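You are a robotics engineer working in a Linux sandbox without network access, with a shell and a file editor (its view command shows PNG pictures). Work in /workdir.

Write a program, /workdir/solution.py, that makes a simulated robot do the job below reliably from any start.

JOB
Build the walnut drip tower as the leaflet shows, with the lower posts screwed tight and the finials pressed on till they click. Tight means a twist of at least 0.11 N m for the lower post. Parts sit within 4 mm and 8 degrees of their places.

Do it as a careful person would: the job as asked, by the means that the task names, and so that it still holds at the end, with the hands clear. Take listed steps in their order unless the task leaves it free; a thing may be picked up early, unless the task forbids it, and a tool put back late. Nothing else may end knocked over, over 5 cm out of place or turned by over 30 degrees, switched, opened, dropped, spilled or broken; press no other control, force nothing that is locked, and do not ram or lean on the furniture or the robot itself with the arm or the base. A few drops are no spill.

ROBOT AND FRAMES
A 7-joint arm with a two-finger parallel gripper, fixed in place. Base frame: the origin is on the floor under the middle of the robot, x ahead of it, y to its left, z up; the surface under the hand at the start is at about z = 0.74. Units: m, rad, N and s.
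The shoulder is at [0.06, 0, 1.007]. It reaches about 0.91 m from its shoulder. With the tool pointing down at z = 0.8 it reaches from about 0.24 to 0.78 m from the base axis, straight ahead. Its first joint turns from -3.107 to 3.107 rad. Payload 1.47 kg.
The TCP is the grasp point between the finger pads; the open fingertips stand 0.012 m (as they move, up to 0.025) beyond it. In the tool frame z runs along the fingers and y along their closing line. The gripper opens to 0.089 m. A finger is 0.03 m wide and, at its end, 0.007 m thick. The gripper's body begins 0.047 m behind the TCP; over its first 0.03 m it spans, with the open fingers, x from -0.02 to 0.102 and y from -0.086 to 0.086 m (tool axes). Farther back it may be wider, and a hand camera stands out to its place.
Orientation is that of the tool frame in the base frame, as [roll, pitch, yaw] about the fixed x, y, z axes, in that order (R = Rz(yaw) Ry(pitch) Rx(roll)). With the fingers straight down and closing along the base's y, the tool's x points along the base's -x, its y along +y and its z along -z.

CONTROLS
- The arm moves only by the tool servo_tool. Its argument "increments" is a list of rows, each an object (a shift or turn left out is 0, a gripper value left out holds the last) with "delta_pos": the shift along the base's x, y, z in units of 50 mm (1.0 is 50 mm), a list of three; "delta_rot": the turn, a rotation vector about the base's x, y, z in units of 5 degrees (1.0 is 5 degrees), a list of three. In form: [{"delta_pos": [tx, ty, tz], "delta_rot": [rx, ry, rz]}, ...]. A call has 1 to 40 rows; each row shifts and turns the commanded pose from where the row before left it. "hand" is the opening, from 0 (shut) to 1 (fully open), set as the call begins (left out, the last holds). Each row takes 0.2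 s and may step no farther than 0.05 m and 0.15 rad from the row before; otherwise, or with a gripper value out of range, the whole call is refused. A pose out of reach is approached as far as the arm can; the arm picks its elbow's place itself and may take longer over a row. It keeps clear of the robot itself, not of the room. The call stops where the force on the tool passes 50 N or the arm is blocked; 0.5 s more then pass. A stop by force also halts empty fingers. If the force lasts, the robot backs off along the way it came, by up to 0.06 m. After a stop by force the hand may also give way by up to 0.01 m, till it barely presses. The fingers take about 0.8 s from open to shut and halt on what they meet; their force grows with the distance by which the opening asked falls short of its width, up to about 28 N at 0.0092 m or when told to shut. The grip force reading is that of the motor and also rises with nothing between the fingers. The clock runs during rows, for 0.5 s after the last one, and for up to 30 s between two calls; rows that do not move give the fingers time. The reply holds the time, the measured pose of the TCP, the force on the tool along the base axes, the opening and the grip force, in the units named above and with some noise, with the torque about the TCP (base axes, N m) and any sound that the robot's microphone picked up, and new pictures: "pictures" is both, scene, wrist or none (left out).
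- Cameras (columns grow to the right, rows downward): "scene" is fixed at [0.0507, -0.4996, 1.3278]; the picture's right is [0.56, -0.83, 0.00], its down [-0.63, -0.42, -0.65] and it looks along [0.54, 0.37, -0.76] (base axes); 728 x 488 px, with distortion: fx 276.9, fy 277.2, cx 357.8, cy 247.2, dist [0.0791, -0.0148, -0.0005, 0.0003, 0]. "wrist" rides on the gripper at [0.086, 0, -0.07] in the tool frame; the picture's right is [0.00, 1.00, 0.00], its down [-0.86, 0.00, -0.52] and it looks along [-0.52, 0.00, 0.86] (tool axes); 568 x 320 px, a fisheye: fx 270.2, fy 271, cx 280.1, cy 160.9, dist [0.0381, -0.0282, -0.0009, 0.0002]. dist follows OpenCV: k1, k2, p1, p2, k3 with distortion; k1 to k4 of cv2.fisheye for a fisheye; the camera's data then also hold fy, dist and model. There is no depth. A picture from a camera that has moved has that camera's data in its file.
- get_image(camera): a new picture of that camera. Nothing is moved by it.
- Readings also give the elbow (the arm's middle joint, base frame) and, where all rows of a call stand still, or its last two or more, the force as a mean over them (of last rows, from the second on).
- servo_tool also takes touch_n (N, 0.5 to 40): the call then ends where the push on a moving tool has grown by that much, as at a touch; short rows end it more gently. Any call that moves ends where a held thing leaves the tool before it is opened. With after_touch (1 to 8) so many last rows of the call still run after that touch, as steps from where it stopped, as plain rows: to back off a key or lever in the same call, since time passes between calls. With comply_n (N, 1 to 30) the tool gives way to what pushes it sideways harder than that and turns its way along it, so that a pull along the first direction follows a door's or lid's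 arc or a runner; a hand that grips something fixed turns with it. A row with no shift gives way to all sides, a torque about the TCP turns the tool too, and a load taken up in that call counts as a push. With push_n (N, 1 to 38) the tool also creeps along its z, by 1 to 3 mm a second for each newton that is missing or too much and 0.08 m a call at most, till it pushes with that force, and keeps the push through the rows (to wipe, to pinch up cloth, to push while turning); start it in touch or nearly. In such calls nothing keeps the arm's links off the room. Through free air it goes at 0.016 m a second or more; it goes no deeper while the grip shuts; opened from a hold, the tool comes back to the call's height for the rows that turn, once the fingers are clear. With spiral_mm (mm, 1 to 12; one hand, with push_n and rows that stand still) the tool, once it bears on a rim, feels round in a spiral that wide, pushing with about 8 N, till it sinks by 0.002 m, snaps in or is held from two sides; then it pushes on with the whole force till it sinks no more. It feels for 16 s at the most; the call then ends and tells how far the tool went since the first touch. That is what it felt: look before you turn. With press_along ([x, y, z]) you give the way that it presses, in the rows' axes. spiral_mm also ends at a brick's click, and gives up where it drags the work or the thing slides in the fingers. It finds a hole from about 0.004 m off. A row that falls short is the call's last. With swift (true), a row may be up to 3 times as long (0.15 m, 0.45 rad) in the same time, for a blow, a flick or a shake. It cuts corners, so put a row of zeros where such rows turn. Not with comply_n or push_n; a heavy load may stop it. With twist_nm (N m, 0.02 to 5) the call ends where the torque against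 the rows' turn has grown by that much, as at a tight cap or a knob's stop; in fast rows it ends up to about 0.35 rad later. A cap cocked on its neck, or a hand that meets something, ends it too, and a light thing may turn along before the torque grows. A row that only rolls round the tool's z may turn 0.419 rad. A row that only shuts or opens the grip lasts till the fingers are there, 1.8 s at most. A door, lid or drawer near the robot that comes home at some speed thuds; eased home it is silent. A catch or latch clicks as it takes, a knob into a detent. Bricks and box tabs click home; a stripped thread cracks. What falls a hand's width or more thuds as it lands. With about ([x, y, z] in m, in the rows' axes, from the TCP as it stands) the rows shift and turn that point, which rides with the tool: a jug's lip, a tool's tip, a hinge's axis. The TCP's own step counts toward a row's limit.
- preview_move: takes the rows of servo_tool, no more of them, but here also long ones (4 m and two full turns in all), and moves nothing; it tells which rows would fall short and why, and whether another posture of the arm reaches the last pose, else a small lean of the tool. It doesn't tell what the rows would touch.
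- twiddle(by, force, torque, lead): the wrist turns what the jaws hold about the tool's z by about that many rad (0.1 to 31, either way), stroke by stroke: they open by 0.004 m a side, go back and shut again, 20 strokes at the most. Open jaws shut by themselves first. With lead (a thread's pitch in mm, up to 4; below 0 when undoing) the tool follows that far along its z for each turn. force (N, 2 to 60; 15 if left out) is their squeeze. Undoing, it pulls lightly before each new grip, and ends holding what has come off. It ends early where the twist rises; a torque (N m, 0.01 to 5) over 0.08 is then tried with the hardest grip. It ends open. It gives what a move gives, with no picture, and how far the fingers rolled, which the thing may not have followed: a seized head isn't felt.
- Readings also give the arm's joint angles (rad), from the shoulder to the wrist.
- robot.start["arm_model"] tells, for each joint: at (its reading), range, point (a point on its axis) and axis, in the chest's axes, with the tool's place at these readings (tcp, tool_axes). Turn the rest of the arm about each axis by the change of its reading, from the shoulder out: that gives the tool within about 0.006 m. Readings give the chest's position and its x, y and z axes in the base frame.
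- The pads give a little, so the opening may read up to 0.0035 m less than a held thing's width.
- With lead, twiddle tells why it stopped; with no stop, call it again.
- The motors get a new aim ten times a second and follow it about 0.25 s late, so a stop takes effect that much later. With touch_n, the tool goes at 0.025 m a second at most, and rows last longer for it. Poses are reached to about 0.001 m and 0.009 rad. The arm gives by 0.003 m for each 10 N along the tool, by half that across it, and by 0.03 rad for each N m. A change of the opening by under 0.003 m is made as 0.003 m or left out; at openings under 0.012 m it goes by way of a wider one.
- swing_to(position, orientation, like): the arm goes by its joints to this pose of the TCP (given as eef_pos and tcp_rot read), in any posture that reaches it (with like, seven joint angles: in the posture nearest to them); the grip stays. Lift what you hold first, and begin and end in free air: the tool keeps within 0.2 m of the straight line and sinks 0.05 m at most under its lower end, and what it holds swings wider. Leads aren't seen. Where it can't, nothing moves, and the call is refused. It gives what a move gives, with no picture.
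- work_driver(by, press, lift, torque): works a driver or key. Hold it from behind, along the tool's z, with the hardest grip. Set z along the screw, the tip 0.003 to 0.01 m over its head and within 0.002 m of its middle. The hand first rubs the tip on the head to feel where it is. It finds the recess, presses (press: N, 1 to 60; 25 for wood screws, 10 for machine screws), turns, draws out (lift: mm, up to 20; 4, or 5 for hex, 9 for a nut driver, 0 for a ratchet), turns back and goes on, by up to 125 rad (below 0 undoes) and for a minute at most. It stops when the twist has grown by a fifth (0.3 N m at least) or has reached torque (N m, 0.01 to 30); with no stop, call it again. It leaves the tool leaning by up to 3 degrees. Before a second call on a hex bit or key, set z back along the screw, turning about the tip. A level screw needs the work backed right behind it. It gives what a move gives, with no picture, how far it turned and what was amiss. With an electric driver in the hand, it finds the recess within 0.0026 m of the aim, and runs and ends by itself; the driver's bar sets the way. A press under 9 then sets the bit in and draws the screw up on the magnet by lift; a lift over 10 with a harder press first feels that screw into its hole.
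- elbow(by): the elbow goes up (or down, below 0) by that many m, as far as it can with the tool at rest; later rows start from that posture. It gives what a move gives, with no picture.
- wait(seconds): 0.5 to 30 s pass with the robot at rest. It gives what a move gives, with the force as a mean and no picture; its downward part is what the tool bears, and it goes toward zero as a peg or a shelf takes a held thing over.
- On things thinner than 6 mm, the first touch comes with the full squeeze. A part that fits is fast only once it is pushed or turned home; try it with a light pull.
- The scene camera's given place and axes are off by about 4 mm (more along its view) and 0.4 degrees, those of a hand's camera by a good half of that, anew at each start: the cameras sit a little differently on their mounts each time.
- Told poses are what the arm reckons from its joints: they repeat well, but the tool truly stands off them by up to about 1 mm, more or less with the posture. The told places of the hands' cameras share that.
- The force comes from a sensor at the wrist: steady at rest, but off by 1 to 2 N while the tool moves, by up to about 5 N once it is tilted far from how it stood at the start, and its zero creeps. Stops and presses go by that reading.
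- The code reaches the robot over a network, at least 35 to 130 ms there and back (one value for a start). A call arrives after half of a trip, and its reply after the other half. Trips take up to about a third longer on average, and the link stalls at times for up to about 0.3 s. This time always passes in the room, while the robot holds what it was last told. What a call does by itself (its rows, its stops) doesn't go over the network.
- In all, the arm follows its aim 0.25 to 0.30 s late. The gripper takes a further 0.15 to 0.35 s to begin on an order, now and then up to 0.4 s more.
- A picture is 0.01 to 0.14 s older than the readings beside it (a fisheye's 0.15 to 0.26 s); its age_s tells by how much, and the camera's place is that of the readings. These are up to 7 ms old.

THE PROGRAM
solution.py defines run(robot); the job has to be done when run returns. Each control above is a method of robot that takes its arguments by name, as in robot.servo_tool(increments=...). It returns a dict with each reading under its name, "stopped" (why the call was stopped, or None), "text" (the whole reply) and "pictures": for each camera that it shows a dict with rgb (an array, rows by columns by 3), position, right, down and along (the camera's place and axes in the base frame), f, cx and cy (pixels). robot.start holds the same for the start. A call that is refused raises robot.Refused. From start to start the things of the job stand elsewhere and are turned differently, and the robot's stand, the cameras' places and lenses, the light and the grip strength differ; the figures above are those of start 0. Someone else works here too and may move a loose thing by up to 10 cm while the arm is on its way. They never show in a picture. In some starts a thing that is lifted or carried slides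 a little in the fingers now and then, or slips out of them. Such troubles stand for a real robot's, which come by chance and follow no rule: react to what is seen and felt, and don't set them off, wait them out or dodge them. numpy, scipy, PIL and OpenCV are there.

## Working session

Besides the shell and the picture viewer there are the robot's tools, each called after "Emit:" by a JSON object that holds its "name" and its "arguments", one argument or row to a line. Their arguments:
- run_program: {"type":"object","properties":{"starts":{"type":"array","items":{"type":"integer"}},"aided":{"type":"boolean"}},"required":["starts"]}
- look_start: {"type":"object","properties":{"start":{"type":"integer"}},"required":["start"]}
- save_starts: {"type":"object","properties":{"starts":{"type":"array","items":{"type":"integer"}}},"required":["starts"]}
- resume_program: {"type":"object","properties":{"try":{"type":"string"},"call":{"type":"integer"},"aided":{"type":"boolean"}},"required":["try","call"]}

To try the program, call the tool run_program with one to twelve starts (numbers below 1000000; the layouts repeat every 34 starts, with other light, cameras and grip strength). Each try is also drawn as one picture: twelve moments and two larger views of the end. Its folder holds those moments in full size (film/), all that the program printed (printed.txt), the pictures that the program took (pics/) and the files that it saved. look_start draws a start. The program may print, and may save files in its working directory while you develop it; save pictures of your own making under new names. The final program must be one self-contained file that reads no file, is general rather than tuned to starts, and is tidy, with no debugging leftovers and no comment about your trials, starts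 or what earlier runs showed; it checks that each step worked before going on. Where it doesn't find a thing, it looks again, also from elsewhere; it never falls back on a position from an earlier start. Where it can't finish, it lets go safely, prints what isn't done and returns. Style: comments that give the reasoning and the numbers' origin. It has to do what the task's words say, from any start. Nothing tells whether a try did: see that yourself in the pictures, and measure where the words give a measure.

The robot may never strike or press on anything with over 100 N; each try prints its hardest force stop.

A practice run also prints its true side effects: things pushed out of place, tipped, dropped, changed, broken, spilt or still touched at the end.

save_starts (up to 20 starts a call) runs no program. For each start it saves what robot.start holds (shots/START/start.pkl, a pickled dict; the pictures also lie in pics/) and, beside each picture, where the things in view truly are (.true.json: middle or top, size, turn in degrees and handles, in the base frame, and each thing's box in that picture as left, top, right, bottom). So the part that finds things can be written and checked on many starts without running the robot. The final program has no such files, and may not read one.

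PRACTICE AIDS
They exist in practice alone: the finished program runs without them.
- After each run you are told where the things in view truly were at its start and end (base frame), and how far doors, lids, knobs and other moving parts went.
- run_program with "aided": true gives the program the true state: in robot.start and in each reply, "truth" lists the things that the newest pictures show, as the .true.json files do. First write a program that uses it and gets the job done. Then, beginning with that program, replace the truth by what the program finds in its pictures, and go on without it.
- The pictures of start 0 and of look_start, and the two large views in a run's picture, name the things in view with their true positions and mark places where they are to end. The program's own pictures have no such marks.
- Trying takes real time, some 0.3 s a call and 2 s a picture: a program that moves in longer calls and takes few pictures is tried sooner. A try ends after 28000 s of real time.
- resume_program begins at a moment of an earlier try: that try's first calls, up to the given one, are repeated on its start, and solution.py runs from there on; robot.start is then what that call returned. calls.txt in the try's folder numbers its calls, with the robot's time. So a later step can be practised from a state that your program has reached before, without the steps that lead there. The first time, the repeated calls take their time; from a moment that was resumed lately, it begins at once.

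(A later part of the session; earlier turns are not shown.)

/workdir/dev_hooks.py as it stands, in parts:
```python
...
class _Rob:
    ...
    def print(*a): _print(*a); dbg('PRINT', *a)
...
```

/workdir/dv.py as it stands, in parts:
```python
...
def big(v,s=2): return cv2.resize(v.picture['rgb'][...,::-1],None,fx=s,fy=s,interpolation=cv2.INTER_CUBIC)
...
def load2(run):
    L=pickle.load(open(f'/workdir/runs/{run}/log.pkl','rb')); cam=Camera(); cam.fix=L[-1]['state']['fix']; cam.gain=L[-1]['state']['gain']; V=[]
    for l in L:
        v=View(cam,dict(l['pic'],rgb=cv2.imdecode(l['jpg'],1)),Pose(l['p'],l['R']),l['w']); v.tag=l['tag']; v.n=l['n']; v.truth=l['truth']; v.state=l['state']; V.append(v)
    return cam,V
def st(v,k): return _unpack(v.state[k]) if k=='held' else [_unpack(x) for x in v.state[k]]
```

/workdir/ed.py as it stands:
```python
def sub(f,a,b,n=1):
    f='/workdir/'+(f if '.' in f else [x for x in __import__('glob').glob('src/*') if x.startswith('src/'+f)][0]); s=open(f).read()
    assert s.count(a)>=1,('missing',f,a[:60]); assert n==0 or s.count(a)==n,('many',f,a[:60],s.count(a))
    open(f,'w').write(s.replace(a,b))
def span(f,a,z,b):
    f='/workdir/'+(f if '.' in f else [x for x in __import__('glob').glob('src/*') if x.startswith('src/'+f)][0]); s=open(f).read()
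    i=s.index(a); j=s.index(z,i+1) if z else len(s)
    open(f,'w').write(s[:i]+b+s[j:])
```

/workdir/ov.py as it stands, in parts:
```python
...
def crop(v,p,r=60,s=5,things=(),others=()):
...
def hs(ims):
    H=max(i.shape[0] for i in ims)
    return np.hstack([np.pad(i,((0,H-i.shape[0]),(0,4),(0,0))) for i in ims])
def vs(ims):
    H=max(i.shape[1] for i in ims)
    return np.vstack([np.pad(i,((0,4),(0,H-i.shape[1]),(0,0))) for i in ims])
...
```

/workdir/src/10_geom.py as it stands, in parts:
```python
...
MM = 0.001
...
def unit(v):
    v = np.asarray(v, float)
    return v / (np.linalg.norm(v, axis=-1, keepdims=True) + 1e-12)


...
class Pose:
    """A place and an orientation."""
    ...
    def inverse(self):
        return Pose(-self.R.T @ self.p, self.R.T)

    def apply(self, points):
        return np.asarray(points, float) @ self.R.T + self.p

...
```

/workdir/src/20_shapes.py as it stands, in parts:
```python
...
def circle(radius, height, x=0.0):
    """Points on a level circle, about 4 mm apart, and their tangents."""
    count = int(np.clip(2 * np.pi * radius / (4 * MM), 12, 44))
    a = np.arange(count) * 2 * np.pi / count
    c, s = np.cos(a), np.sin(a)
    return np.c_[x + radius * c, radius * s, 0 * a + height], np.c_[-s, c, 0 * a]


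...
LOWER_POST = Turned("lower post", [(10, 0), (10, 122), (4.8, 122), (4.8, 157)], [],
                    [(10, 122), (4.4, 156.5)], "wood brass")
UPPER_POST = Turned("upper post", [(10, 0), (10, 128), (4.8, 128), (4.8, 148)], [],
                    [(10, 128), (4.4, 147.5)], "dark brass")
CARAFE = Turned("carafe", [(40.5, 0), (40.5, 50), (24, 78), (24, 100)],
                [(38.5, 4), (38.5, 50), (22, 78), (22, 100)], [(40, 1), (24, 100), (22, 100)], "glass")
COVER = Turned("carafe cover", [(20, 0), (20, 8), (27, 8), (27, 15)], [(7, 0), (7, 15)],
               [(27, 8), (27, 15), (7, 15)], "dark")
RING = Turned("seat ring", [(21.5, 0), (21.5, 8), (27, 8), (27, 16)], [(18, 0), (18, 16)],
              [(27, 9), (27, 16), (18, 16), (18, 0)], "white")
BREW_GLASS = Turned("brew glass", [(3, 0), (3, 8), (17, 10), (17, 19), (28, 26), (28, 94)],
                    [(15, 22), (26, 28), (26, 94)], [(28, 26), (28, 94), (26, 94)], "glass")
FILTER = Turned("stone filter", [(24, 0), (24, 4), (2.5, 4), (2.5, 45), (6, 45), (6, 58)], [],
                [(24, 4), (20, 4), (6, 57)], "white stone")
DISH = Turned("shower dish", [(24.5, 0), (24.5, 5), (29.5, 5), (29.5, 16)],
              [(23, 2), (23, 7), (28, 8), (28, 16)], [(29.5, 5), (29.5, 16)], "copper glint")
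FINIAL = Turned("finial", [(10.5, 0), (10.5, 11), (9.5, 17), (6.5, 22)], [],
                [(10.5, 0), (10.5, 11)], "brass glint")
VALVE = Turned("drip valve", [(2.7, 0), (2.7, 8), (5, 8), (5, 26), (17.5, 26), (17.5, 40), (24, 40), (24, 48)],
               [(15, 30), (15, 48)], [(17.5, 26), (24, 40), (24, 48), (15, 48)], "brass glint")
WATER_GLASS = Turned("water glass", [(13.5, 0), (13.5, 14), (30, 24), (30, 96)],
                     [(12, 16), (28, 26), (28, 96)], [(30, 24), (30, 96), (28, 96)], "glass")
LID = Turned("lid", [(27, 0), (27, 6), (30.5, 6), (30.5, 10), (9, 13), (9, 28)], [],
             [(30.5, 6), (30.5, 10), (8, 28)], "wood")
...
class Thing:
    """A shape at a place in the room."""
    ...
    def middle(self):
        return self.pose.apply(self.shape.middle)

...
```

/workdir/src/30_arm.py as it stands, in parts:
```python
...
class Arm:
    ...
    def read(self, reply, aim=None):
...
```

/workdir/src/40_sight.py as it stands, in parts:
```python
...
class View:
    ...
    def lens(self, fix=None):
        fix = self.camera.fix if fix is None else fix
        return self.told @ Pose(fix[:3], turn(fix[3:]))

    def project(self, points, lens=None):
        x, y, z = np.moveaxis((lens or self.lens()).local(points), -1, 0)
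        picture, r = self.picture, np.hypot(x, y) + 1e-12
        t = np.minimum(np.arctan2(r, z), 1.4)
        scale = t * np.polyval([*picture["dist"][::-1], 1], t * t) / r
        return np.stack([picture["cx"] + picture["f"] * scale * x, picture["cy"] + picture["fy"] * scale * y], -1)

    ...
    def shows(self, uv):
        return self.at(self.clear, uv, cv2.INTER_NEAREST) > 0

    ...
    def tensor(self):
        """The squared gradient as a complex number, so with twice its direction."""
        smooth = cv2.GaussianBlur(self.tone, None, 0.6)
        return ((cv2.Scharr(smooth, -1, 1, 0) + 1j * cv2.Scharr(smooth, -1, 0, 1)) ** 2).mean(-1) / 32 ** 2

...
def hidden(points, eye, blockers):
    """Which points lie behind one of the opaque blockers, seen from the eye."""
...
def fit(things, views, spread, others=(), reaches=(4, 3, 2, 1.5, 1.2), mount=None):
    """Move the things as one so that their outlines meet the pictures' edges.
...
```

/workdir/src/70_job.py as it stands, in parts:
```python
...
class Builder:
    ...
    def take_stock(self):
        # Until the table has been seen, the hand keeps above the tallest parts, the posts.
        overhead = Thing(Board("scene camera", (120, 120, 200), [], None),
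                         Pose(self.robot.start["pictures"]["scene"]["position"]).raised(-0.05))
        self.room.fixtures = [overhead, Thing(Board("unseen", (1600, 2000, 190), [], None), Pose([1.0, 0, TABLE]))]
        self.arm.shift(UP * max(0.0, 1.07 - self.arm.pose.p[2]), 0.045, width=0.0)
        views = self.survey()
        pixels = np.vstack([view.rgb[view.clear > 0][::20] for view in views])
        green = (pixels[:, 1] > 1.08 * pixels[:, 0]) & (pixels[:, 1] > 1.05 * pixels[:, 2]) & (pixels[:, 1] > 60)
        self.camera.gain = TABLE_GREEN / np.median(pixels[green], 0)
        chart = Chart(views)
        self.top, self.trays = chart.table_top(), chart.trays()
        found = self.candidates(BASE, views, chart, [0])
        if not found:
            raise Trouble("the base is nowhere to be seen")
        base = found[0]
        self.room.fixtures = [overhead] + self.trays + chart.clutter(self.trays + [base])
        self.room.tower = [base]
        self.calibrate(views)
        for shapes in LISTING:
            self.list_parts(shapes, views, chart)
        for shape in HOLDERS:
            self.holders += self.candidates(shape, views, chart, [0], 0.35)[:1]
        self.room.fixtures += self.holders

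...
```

View /workdir/runs/014_start6/film.png

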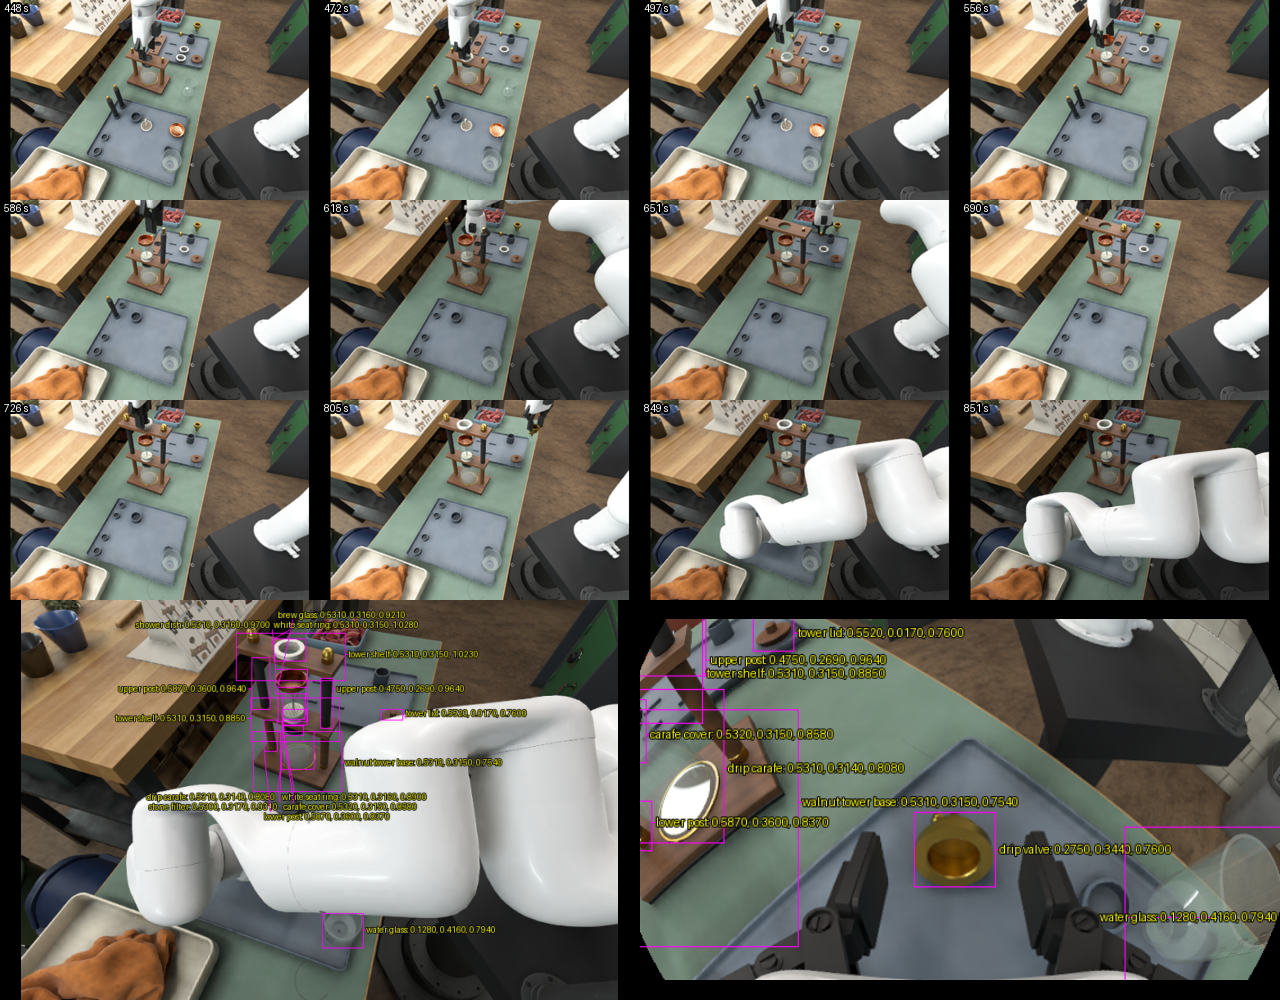

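```bash
cd /workdir && python3 - <<'E'
from ed import *
sub('10','''        return Pose(-self.R.T @ self.p, self.R.T)''','''        back = np.linalg.inv(self.R)    # unlike the transpose, this doesn't let rounding errors grow
        return Pose(-back @ self.p, back)''')
E
cat > rz.py <<'E'
exec(open('ov.py').read())
def instances(runs):
    """(shape, thing, views, others) for upright loose parts with close views, z and tilt fixed by truth"""
    out=[]
    for run in runs:
        cam,V=load2(run)
        groups={}
        for v in V:
            loose=st(v,'loose')
            for t in loose:
                if t.pose.tilt<0.08 and t.shape.round:
                    d=np.linalg.norm(v.lens().p-t.middle)
                    if d<0.30 and v.shows(v.project(t.pose.apply(t.shape.core))).mean()>0.8:
                        key=(t.shape.name,round(t.middle[0]/.03),round(t.middle[1]/.03))
                        groups.setdefault(key,[]).append((d,v,t,[o for o in loose+st(v,'tower')+st(v,'fixtures') if o is not t]+([Thing(h.shape,v.hand@h.pose) for h in [st(v,'held')] if h])))
        for key,g in groups.items():
            g.sort(key=lambda x:x[0]); g=g[:6]
            if len(g)<2: continue
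            t=g[0][2]; z=0.746 if t.pose.p[2]>0.743 else 0.740
            t=Thing(t.shape,Pose([*t.middle[:2],z]))
            (t,),s=fit([t],[x[1] for x in g],[.003,.003,0,0,0,0],g[0][3],(5,4,3,2,1.5,1.2))
            out.append((t,[(x[1],x[3]) for x in g],s,run))
    return out
def rzmap(items,shape,res=0.25*MM):
    R=np.arange(1*MM,shape.radius+4*MM,res); Z=np.arange(-3*MM,shape.height+4*MM,res)
    S=np.zeros((len(Z),len(R))); N=S+1e-6
    a=np.arange(36)*2*np.pi/36
    for t,vs_,s,run in items:
        for v,others in vs_:
            eye=v.lens().p; T=v.tensor(); T=(T/(abs(T)+12*v.grain)).astype(np.complex64)
            T=np.dstack([T.real,T.imag]); T=cv2.resize(T,None,fx=3,fy=3,interpolation=cv2.INTER_CUBIC)
            G=abs(v.tensor()); 
            w0=(0.15/np.linalg.norm(eye-t.middle))**2
            # coarse visibility
            Rc,Zc=R[::8],Z[::8]
            Pc=np.stack(np.broadcast_arrays(Rc[None,:,None]*np.cos(a),Rc[None,:,None]*np.sin(a),Zc[:,None,None]),-1)
            W=t.pose.apply(Pc.reshape(-1,3)); W2=W+unit(eye-W)*3*MM
            vis=(v.shows(v.project(W).reshape(-1,36,2)).ravel()&~hidden(W2,eye,[t]+[o for o in others if o.shape.round])).reshape(len(Zc),len(Rc),36)
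            vis=np.repeat(np.repeat(vis,8,0),8,1)[:len(Z),:len(R)]
            for k,an in enumerate(a):
                P=t.pose.apply(np.stack(np.broadcast_arrays(R[None]*np.cos(an),R[None]*np.sin(an),Z[:,None]),-1))
                uv=v.project(P); d=unit(v.project(P+1e-4*np.array([-np.sin(an),np.cos(an),0]))-uv)
                f=-(d[...,0]-1j*d[...,1])**2
                e=cv2.remap(T,((uv+.5)*3-.5).astype(np.float32),None,cv2.INTER_LINEAR)
                S+=w0*vis[...,k]*((e[...,0]+1j*e[...,1])*f).real; N+=w0*vis[...,k]
    return R,Z,S/(N+0.05*N.max())
def draw(shape,R,Z,M,s=2):
    im=cv2.applyColorMap(np.clip(M[::-1]/M.max()*255,0,255).astype(np.uint8),cv2.COLORMAP_INFERNO)
    im=cv2.resize(im,None,fx=s,fy=s,interpolation=cv2.INTER_CUBIC)
    px=lambda r,z:(int((r-R[0])/(R[1]-R[0])*s+s/2),int((Z[-1]-z)/(Z[1]-Z[0])*s+s/2))
    cv2.polylines(im,[np.array([px(*p) for p in shape.outside])],False,(0,200,0),1)
    for p in shape.rims: cv2.circle(im,px(*p),5,(255,255,0),1)
    for z in np.arange(0,Z[-1],.01): cv2.putText(im,str(round(z*1000)),(0,px(0,z)[1]+3),0,.35,(255,255,255))
    pk=(M==ndimage.maximum_filter(M,9))&(M>0.45*M.max())
    print(shape.name,' '.join(f'({R[j]*1000:.1f},{Z[i]*1000:.1f}):{M[i,j]:.2f}' for i,j in sorted(np.argwhere(pk).tolist(),key=lambda ij:-M[ij[0],ij[1]])[:12]))
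    return im
E
cat > t_rz.py <<'E'
exec(open('rz.py').read())
I=instances(['011_start6','011_start0','011_start19','011_start13','011_start3','013_start6','014_start6','009_start3','009_start6'])
ims={}
for sh in (LOWER_POST,UPPER_POST,CARAFE,BREW_GLASS,WATER_GLASS,COVER,RING,FILTER,DISH,FINIAL,VALVE,LID):
    it=[i for i in I if i[0].shape is sh]; print(len(it),sum(len(i[1]) for i in it),np.round([i[2] for i in it],2))
    it=sorted(it,key=lambda i:np.linalg.norm(i[1][0][0].lens().p-i[0].middle))[:5]
    if it: ims[sh.name]=draw(sh,*rzmap(it,sh),2 if sh.height>.07 else 3)
L=list(ims.values())
cv2.imwrite('v/a.png',hs(L[:5])); cv2.imwrite('v/b.png',vs([hs([L[5],L[6],L[8],L[9],L[11]]),hs([L[7],L[10]])]))
E
time python3 t_rz.py
```

```text
13 42 [0.66 0.59 0.66 0.65 0.62 0.59 0.57 0.59 0.59 0.59 0.59 0.64 0.59]
lower post (5.2,155.8):0.78 (10.2,121.5):0.74 (10.8,9.5):0.66 (3.3,158.0):0.55 (12.8,4.0):0.51 (13.8,9.3):0.49 (3.3,152.8):0.47 (10.8,-3.0):0.47 (5.0,122.5):0.40
16 74 [0.65 0.69 0.65 0.71 0.67 0.65 0.61 0.64 0.65 0.67 0.66 0.67 0.63 0.66 0.64 0.71]
upper post (10.8,11.3):0.86 (4.8,128.8):0.73 (5.0,146.8):0.60 (2.8,127.3):0.58 (10.0,128.0):0.55 (3.3,148.8):0.54 (1.8,144.8):0.51 (13.8,-1.2):0.49 (8.8,22.0):0.43
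7 26 [0.39 0.43 0.39 0.4  0.4  0.38 0.4 ]
carafe (24.0,100.5):0.56 (38.8,2.3):0.40
2 8 [0.56 0.47]
brew glass (28.2,94.3):0.62 (26.8,96.0):0.53 (27.0,25.0):0.48 (25.5,94.3):0.48 (25.8,27.8):0.44
2 7 [0.39 0.49]
water glass (28.0,96.3):0.46 (12.5,1.0):0.34 (13.3,20.0):0.27 (28.5,26.0):0.27 (8.8,-3.0):0.25
3 6 [0.64 0.69 0.57]
carafe cover (27.0,14.8):0.87 (8.2,14.3):0.87 (27.0,8.8):0.81 (10.5,10.8):0.80 (7.5,2.8):0.80 (25.2,10.8):0.79 (9.0,0.8):0.78 (24.0,2.8):0.74 (9.0,4.3):0.72 (21.8,-2.0):0.71 (9.0,7.8):0.67 (5.0,6.8):0.63
9 43 [0.51 0.67 0.6  0.7  0.48 0.7  0.64 0.65 0.71]
seat ring (27.0,15.8):0.84 (18.5,15.5):0.84 (27.0,10.0):0.76 (19.0,0.5):0.76 (18.0,2.5):0.74 (25.2,4.8):0.73 (20.2,12.8):0.72 (23.5,0.8):0.65 (25.8,12.8):0.64 (22.3,11.0):0.56 (16.5,10.3):0.54 (14.8,7.5):0.53
3 6 [0.57 0.6  0.59]
stone filter (24.0,4.5):0.90 (21.0,6.3):0.72 (19.0,-1.2):0.64 (3.0,54.8):0.61 (6.0,56.5):0.55 (4.0,58.5):0.53 (2.5,5.0):0.42
1 2 [0.55]
shower dish (28.8,16.5):0.83 (29.0,4.5):0.75 (1.5,1.3):0.69 (31.5,12.3):0.66 (1.0,10.8):0.61 (1.0,19.3):0.60 (29.2,6.3):0.59 (26.0,-2.8):0.55 (23.2,0.5):0.54 (21.5,3.0):0.53 (19.0,-1.5):0.50 (23.8,7.3):0.45
4 13 [0.51 0.52 0.46 0.46]
finial (6.8,20.8):0.69 (11.0,11.8):0.59 (8.8,-1.0):0.36 (6.8,-3.0):0.35
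3 7 [0.62 0.5  0.71]
drip valve (24.0,48.3):0.85 (15.8,46.5):0.79 (16.8,44.8):0.76 (16.8,48.3):0.73 (21.8,44.8):0.65 (23.2,37.8):0.62 (23.8,39.0):0.62 (25.0,42.8):0.62 (14.2,30.8):0.57 (2.5,-0.7):0.56 (21.8,34.8):0.56 (21.0,33.3):0.56
5 22 [0.55 0.58 0.46 0.57 0.59]
lid (30.8,10.5):0.79 (25.5,-1.0):0.74 (7.8,24.5):0.74 (8.5,12.5):0.72 (27.2,6.8):0.69 (27.0,4.8):0.66 (25.0,2.8):0.65 (9.0,26.0):0.56 (30.0,-0.7):0.53 (28.5,-2.5):0.52 (25.0,4.8):0.52
real	0m49.522s
user	0m46.918s
sys	0m3.005s
```

View /workdir/v/a.png

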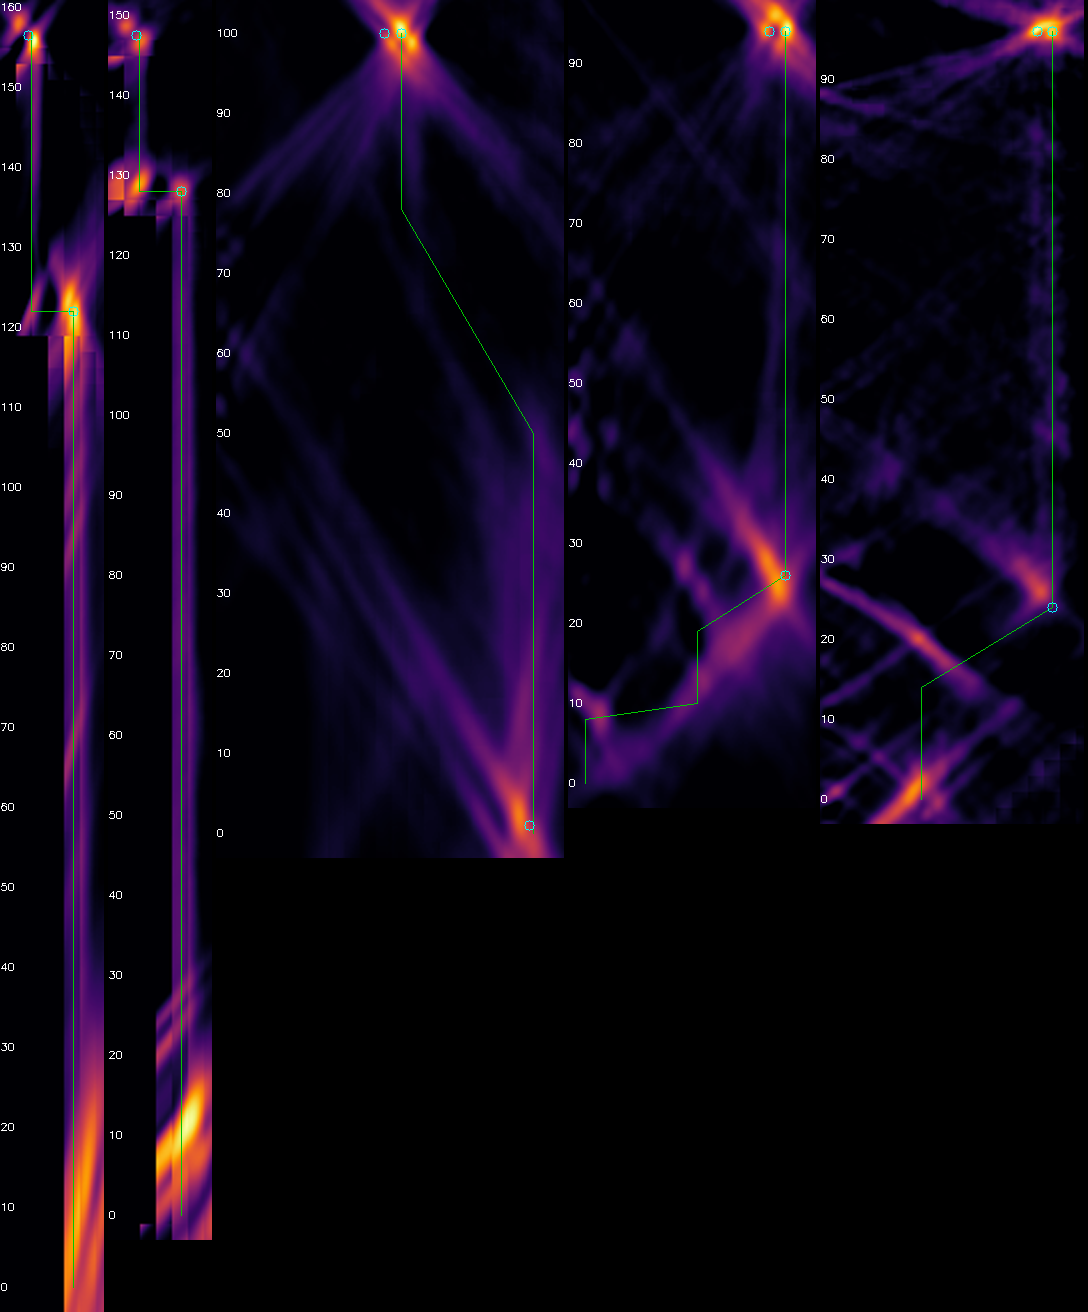

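View /workdir/v/b.png

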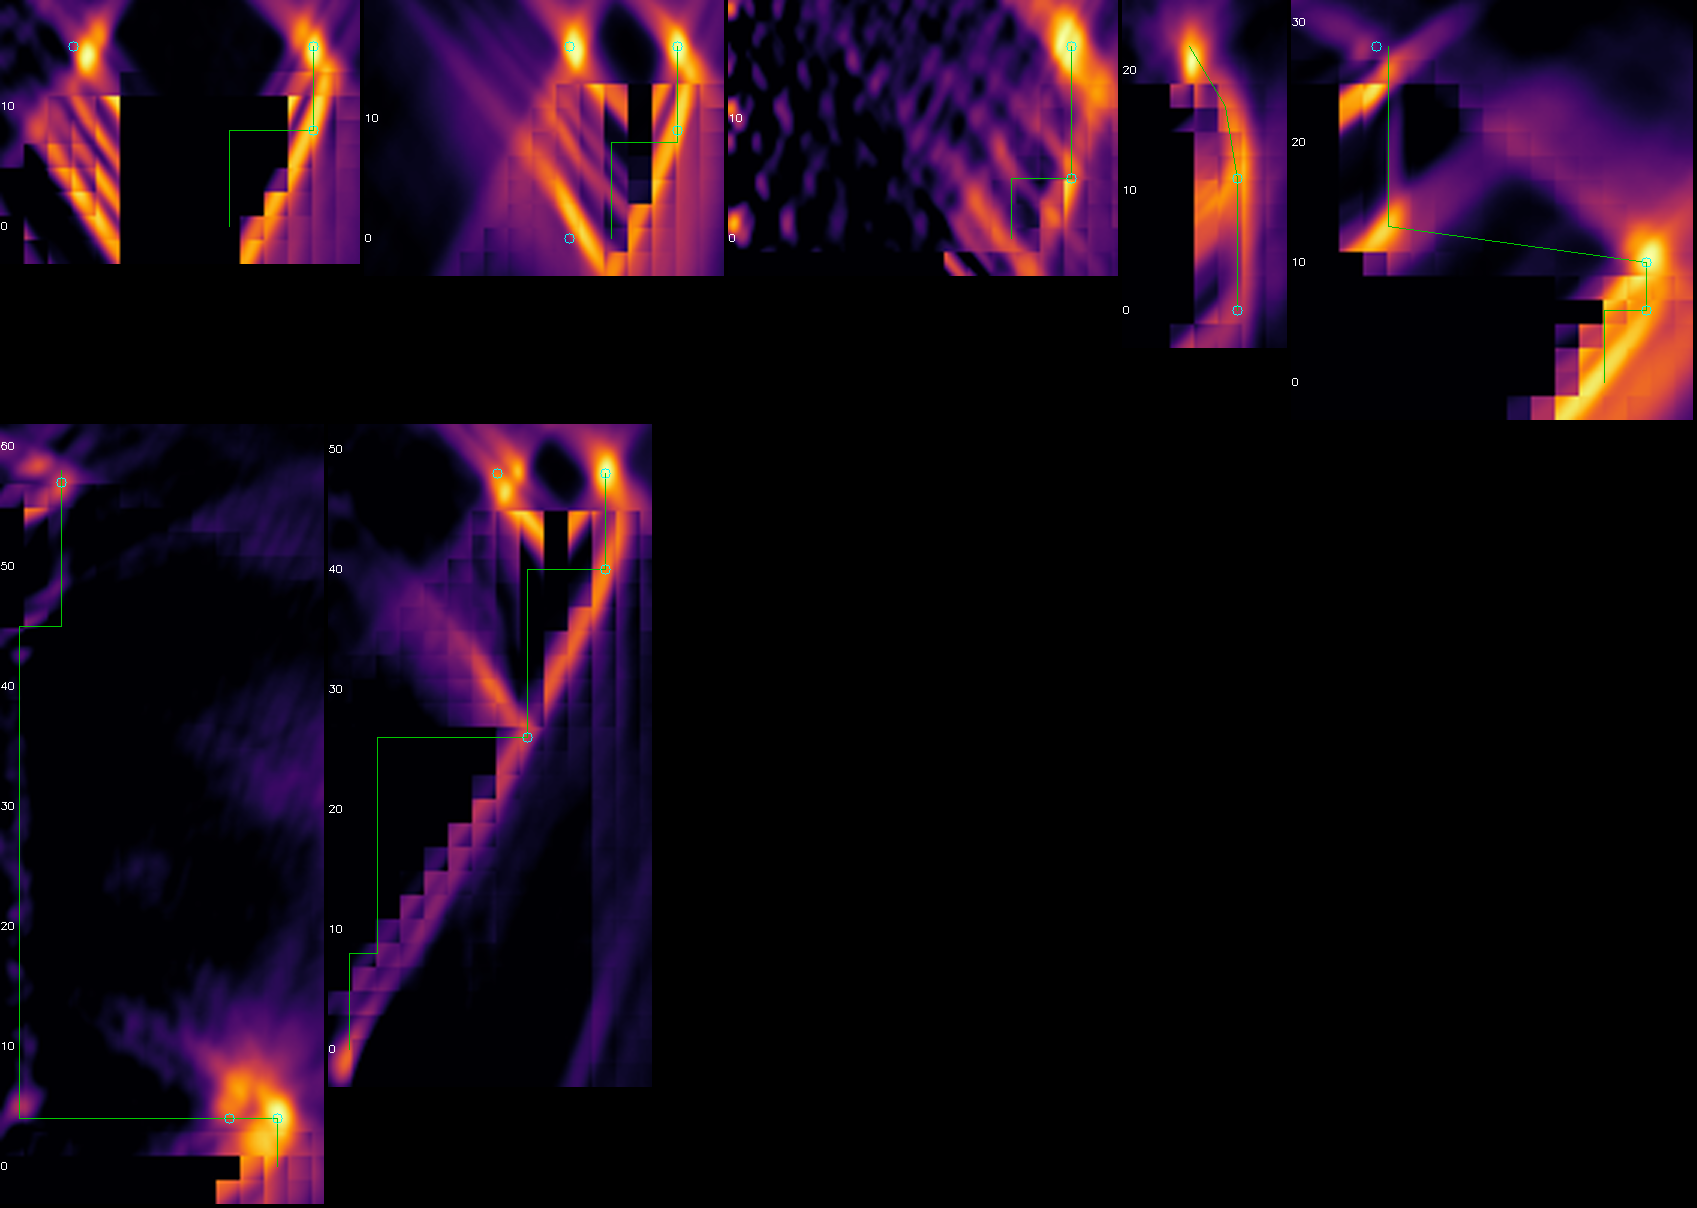

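```bash
cd /workdir && cat > t_side.py <<'E'
exec(open('ov.py').read())
runs=['011_start6','011_start0','011_start19','011_start3','013_start6','014_start6','009_start3']
D=[load2(r) for r in runs]
def oblique(shape,n=4,res=0.3*MM,which='loose'):
    c=[]
    for cam,V in D:
        best=[]
        for v in V:
            for t in st(v,which):
                if t.shape is shape and t.pose.tilt<.08:
                    d=v.lens().p-t.middle; L=np.linalg.norm(d); el=np.hypot(*d[:2])/L
                    if v.shows(v.project(t.pose.apply(t.shape.skin))).mean()>0.97 and not hidden(t.pose.apply(t.shape.skin),v.lens().p,[o for o in st(v,'loose')+st(v,'tower') if o.shape.round and np.linalg.norm(o.middle-t.middle)>.03]).any(): best.append((el**2/L,v,t))
        c+=sorted(best,key=lambda x:-x[0])[:2]
    ims=[]
    for m,v,t in sorted(c,key=lambda x:-x[0])[:n]:
        s=int(np.clip(0.00025**-1*np.linalg.norm(v.lens().p-t.middle)/270*(0.1/max(t.shape.bound*2,.05)),2,12))
        r=int(215/s)
        a=crop(v,t.middle,r,s); 
        im=big(v,s); uv=v.project(np.array([t.middle]))[0]
        b=crop(v,t.middle,r,s,[t])
        ims.append(np.clip((b.astype(float)-b.mean())*1.8+128,0,255).astype(np.uint8))
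    return hs(ims)
cv2.imwrite('v/a.png',vs([oblique(s) for s in (CARAFE,BREW_GLASS,WATER_GLASS)]))
cv2.imwrite('v/b.png',vs([oblique(s) for s in (FINIAL,VALVE,LID)]))
E
python3 t_side.py
```

```text
(no output)
```

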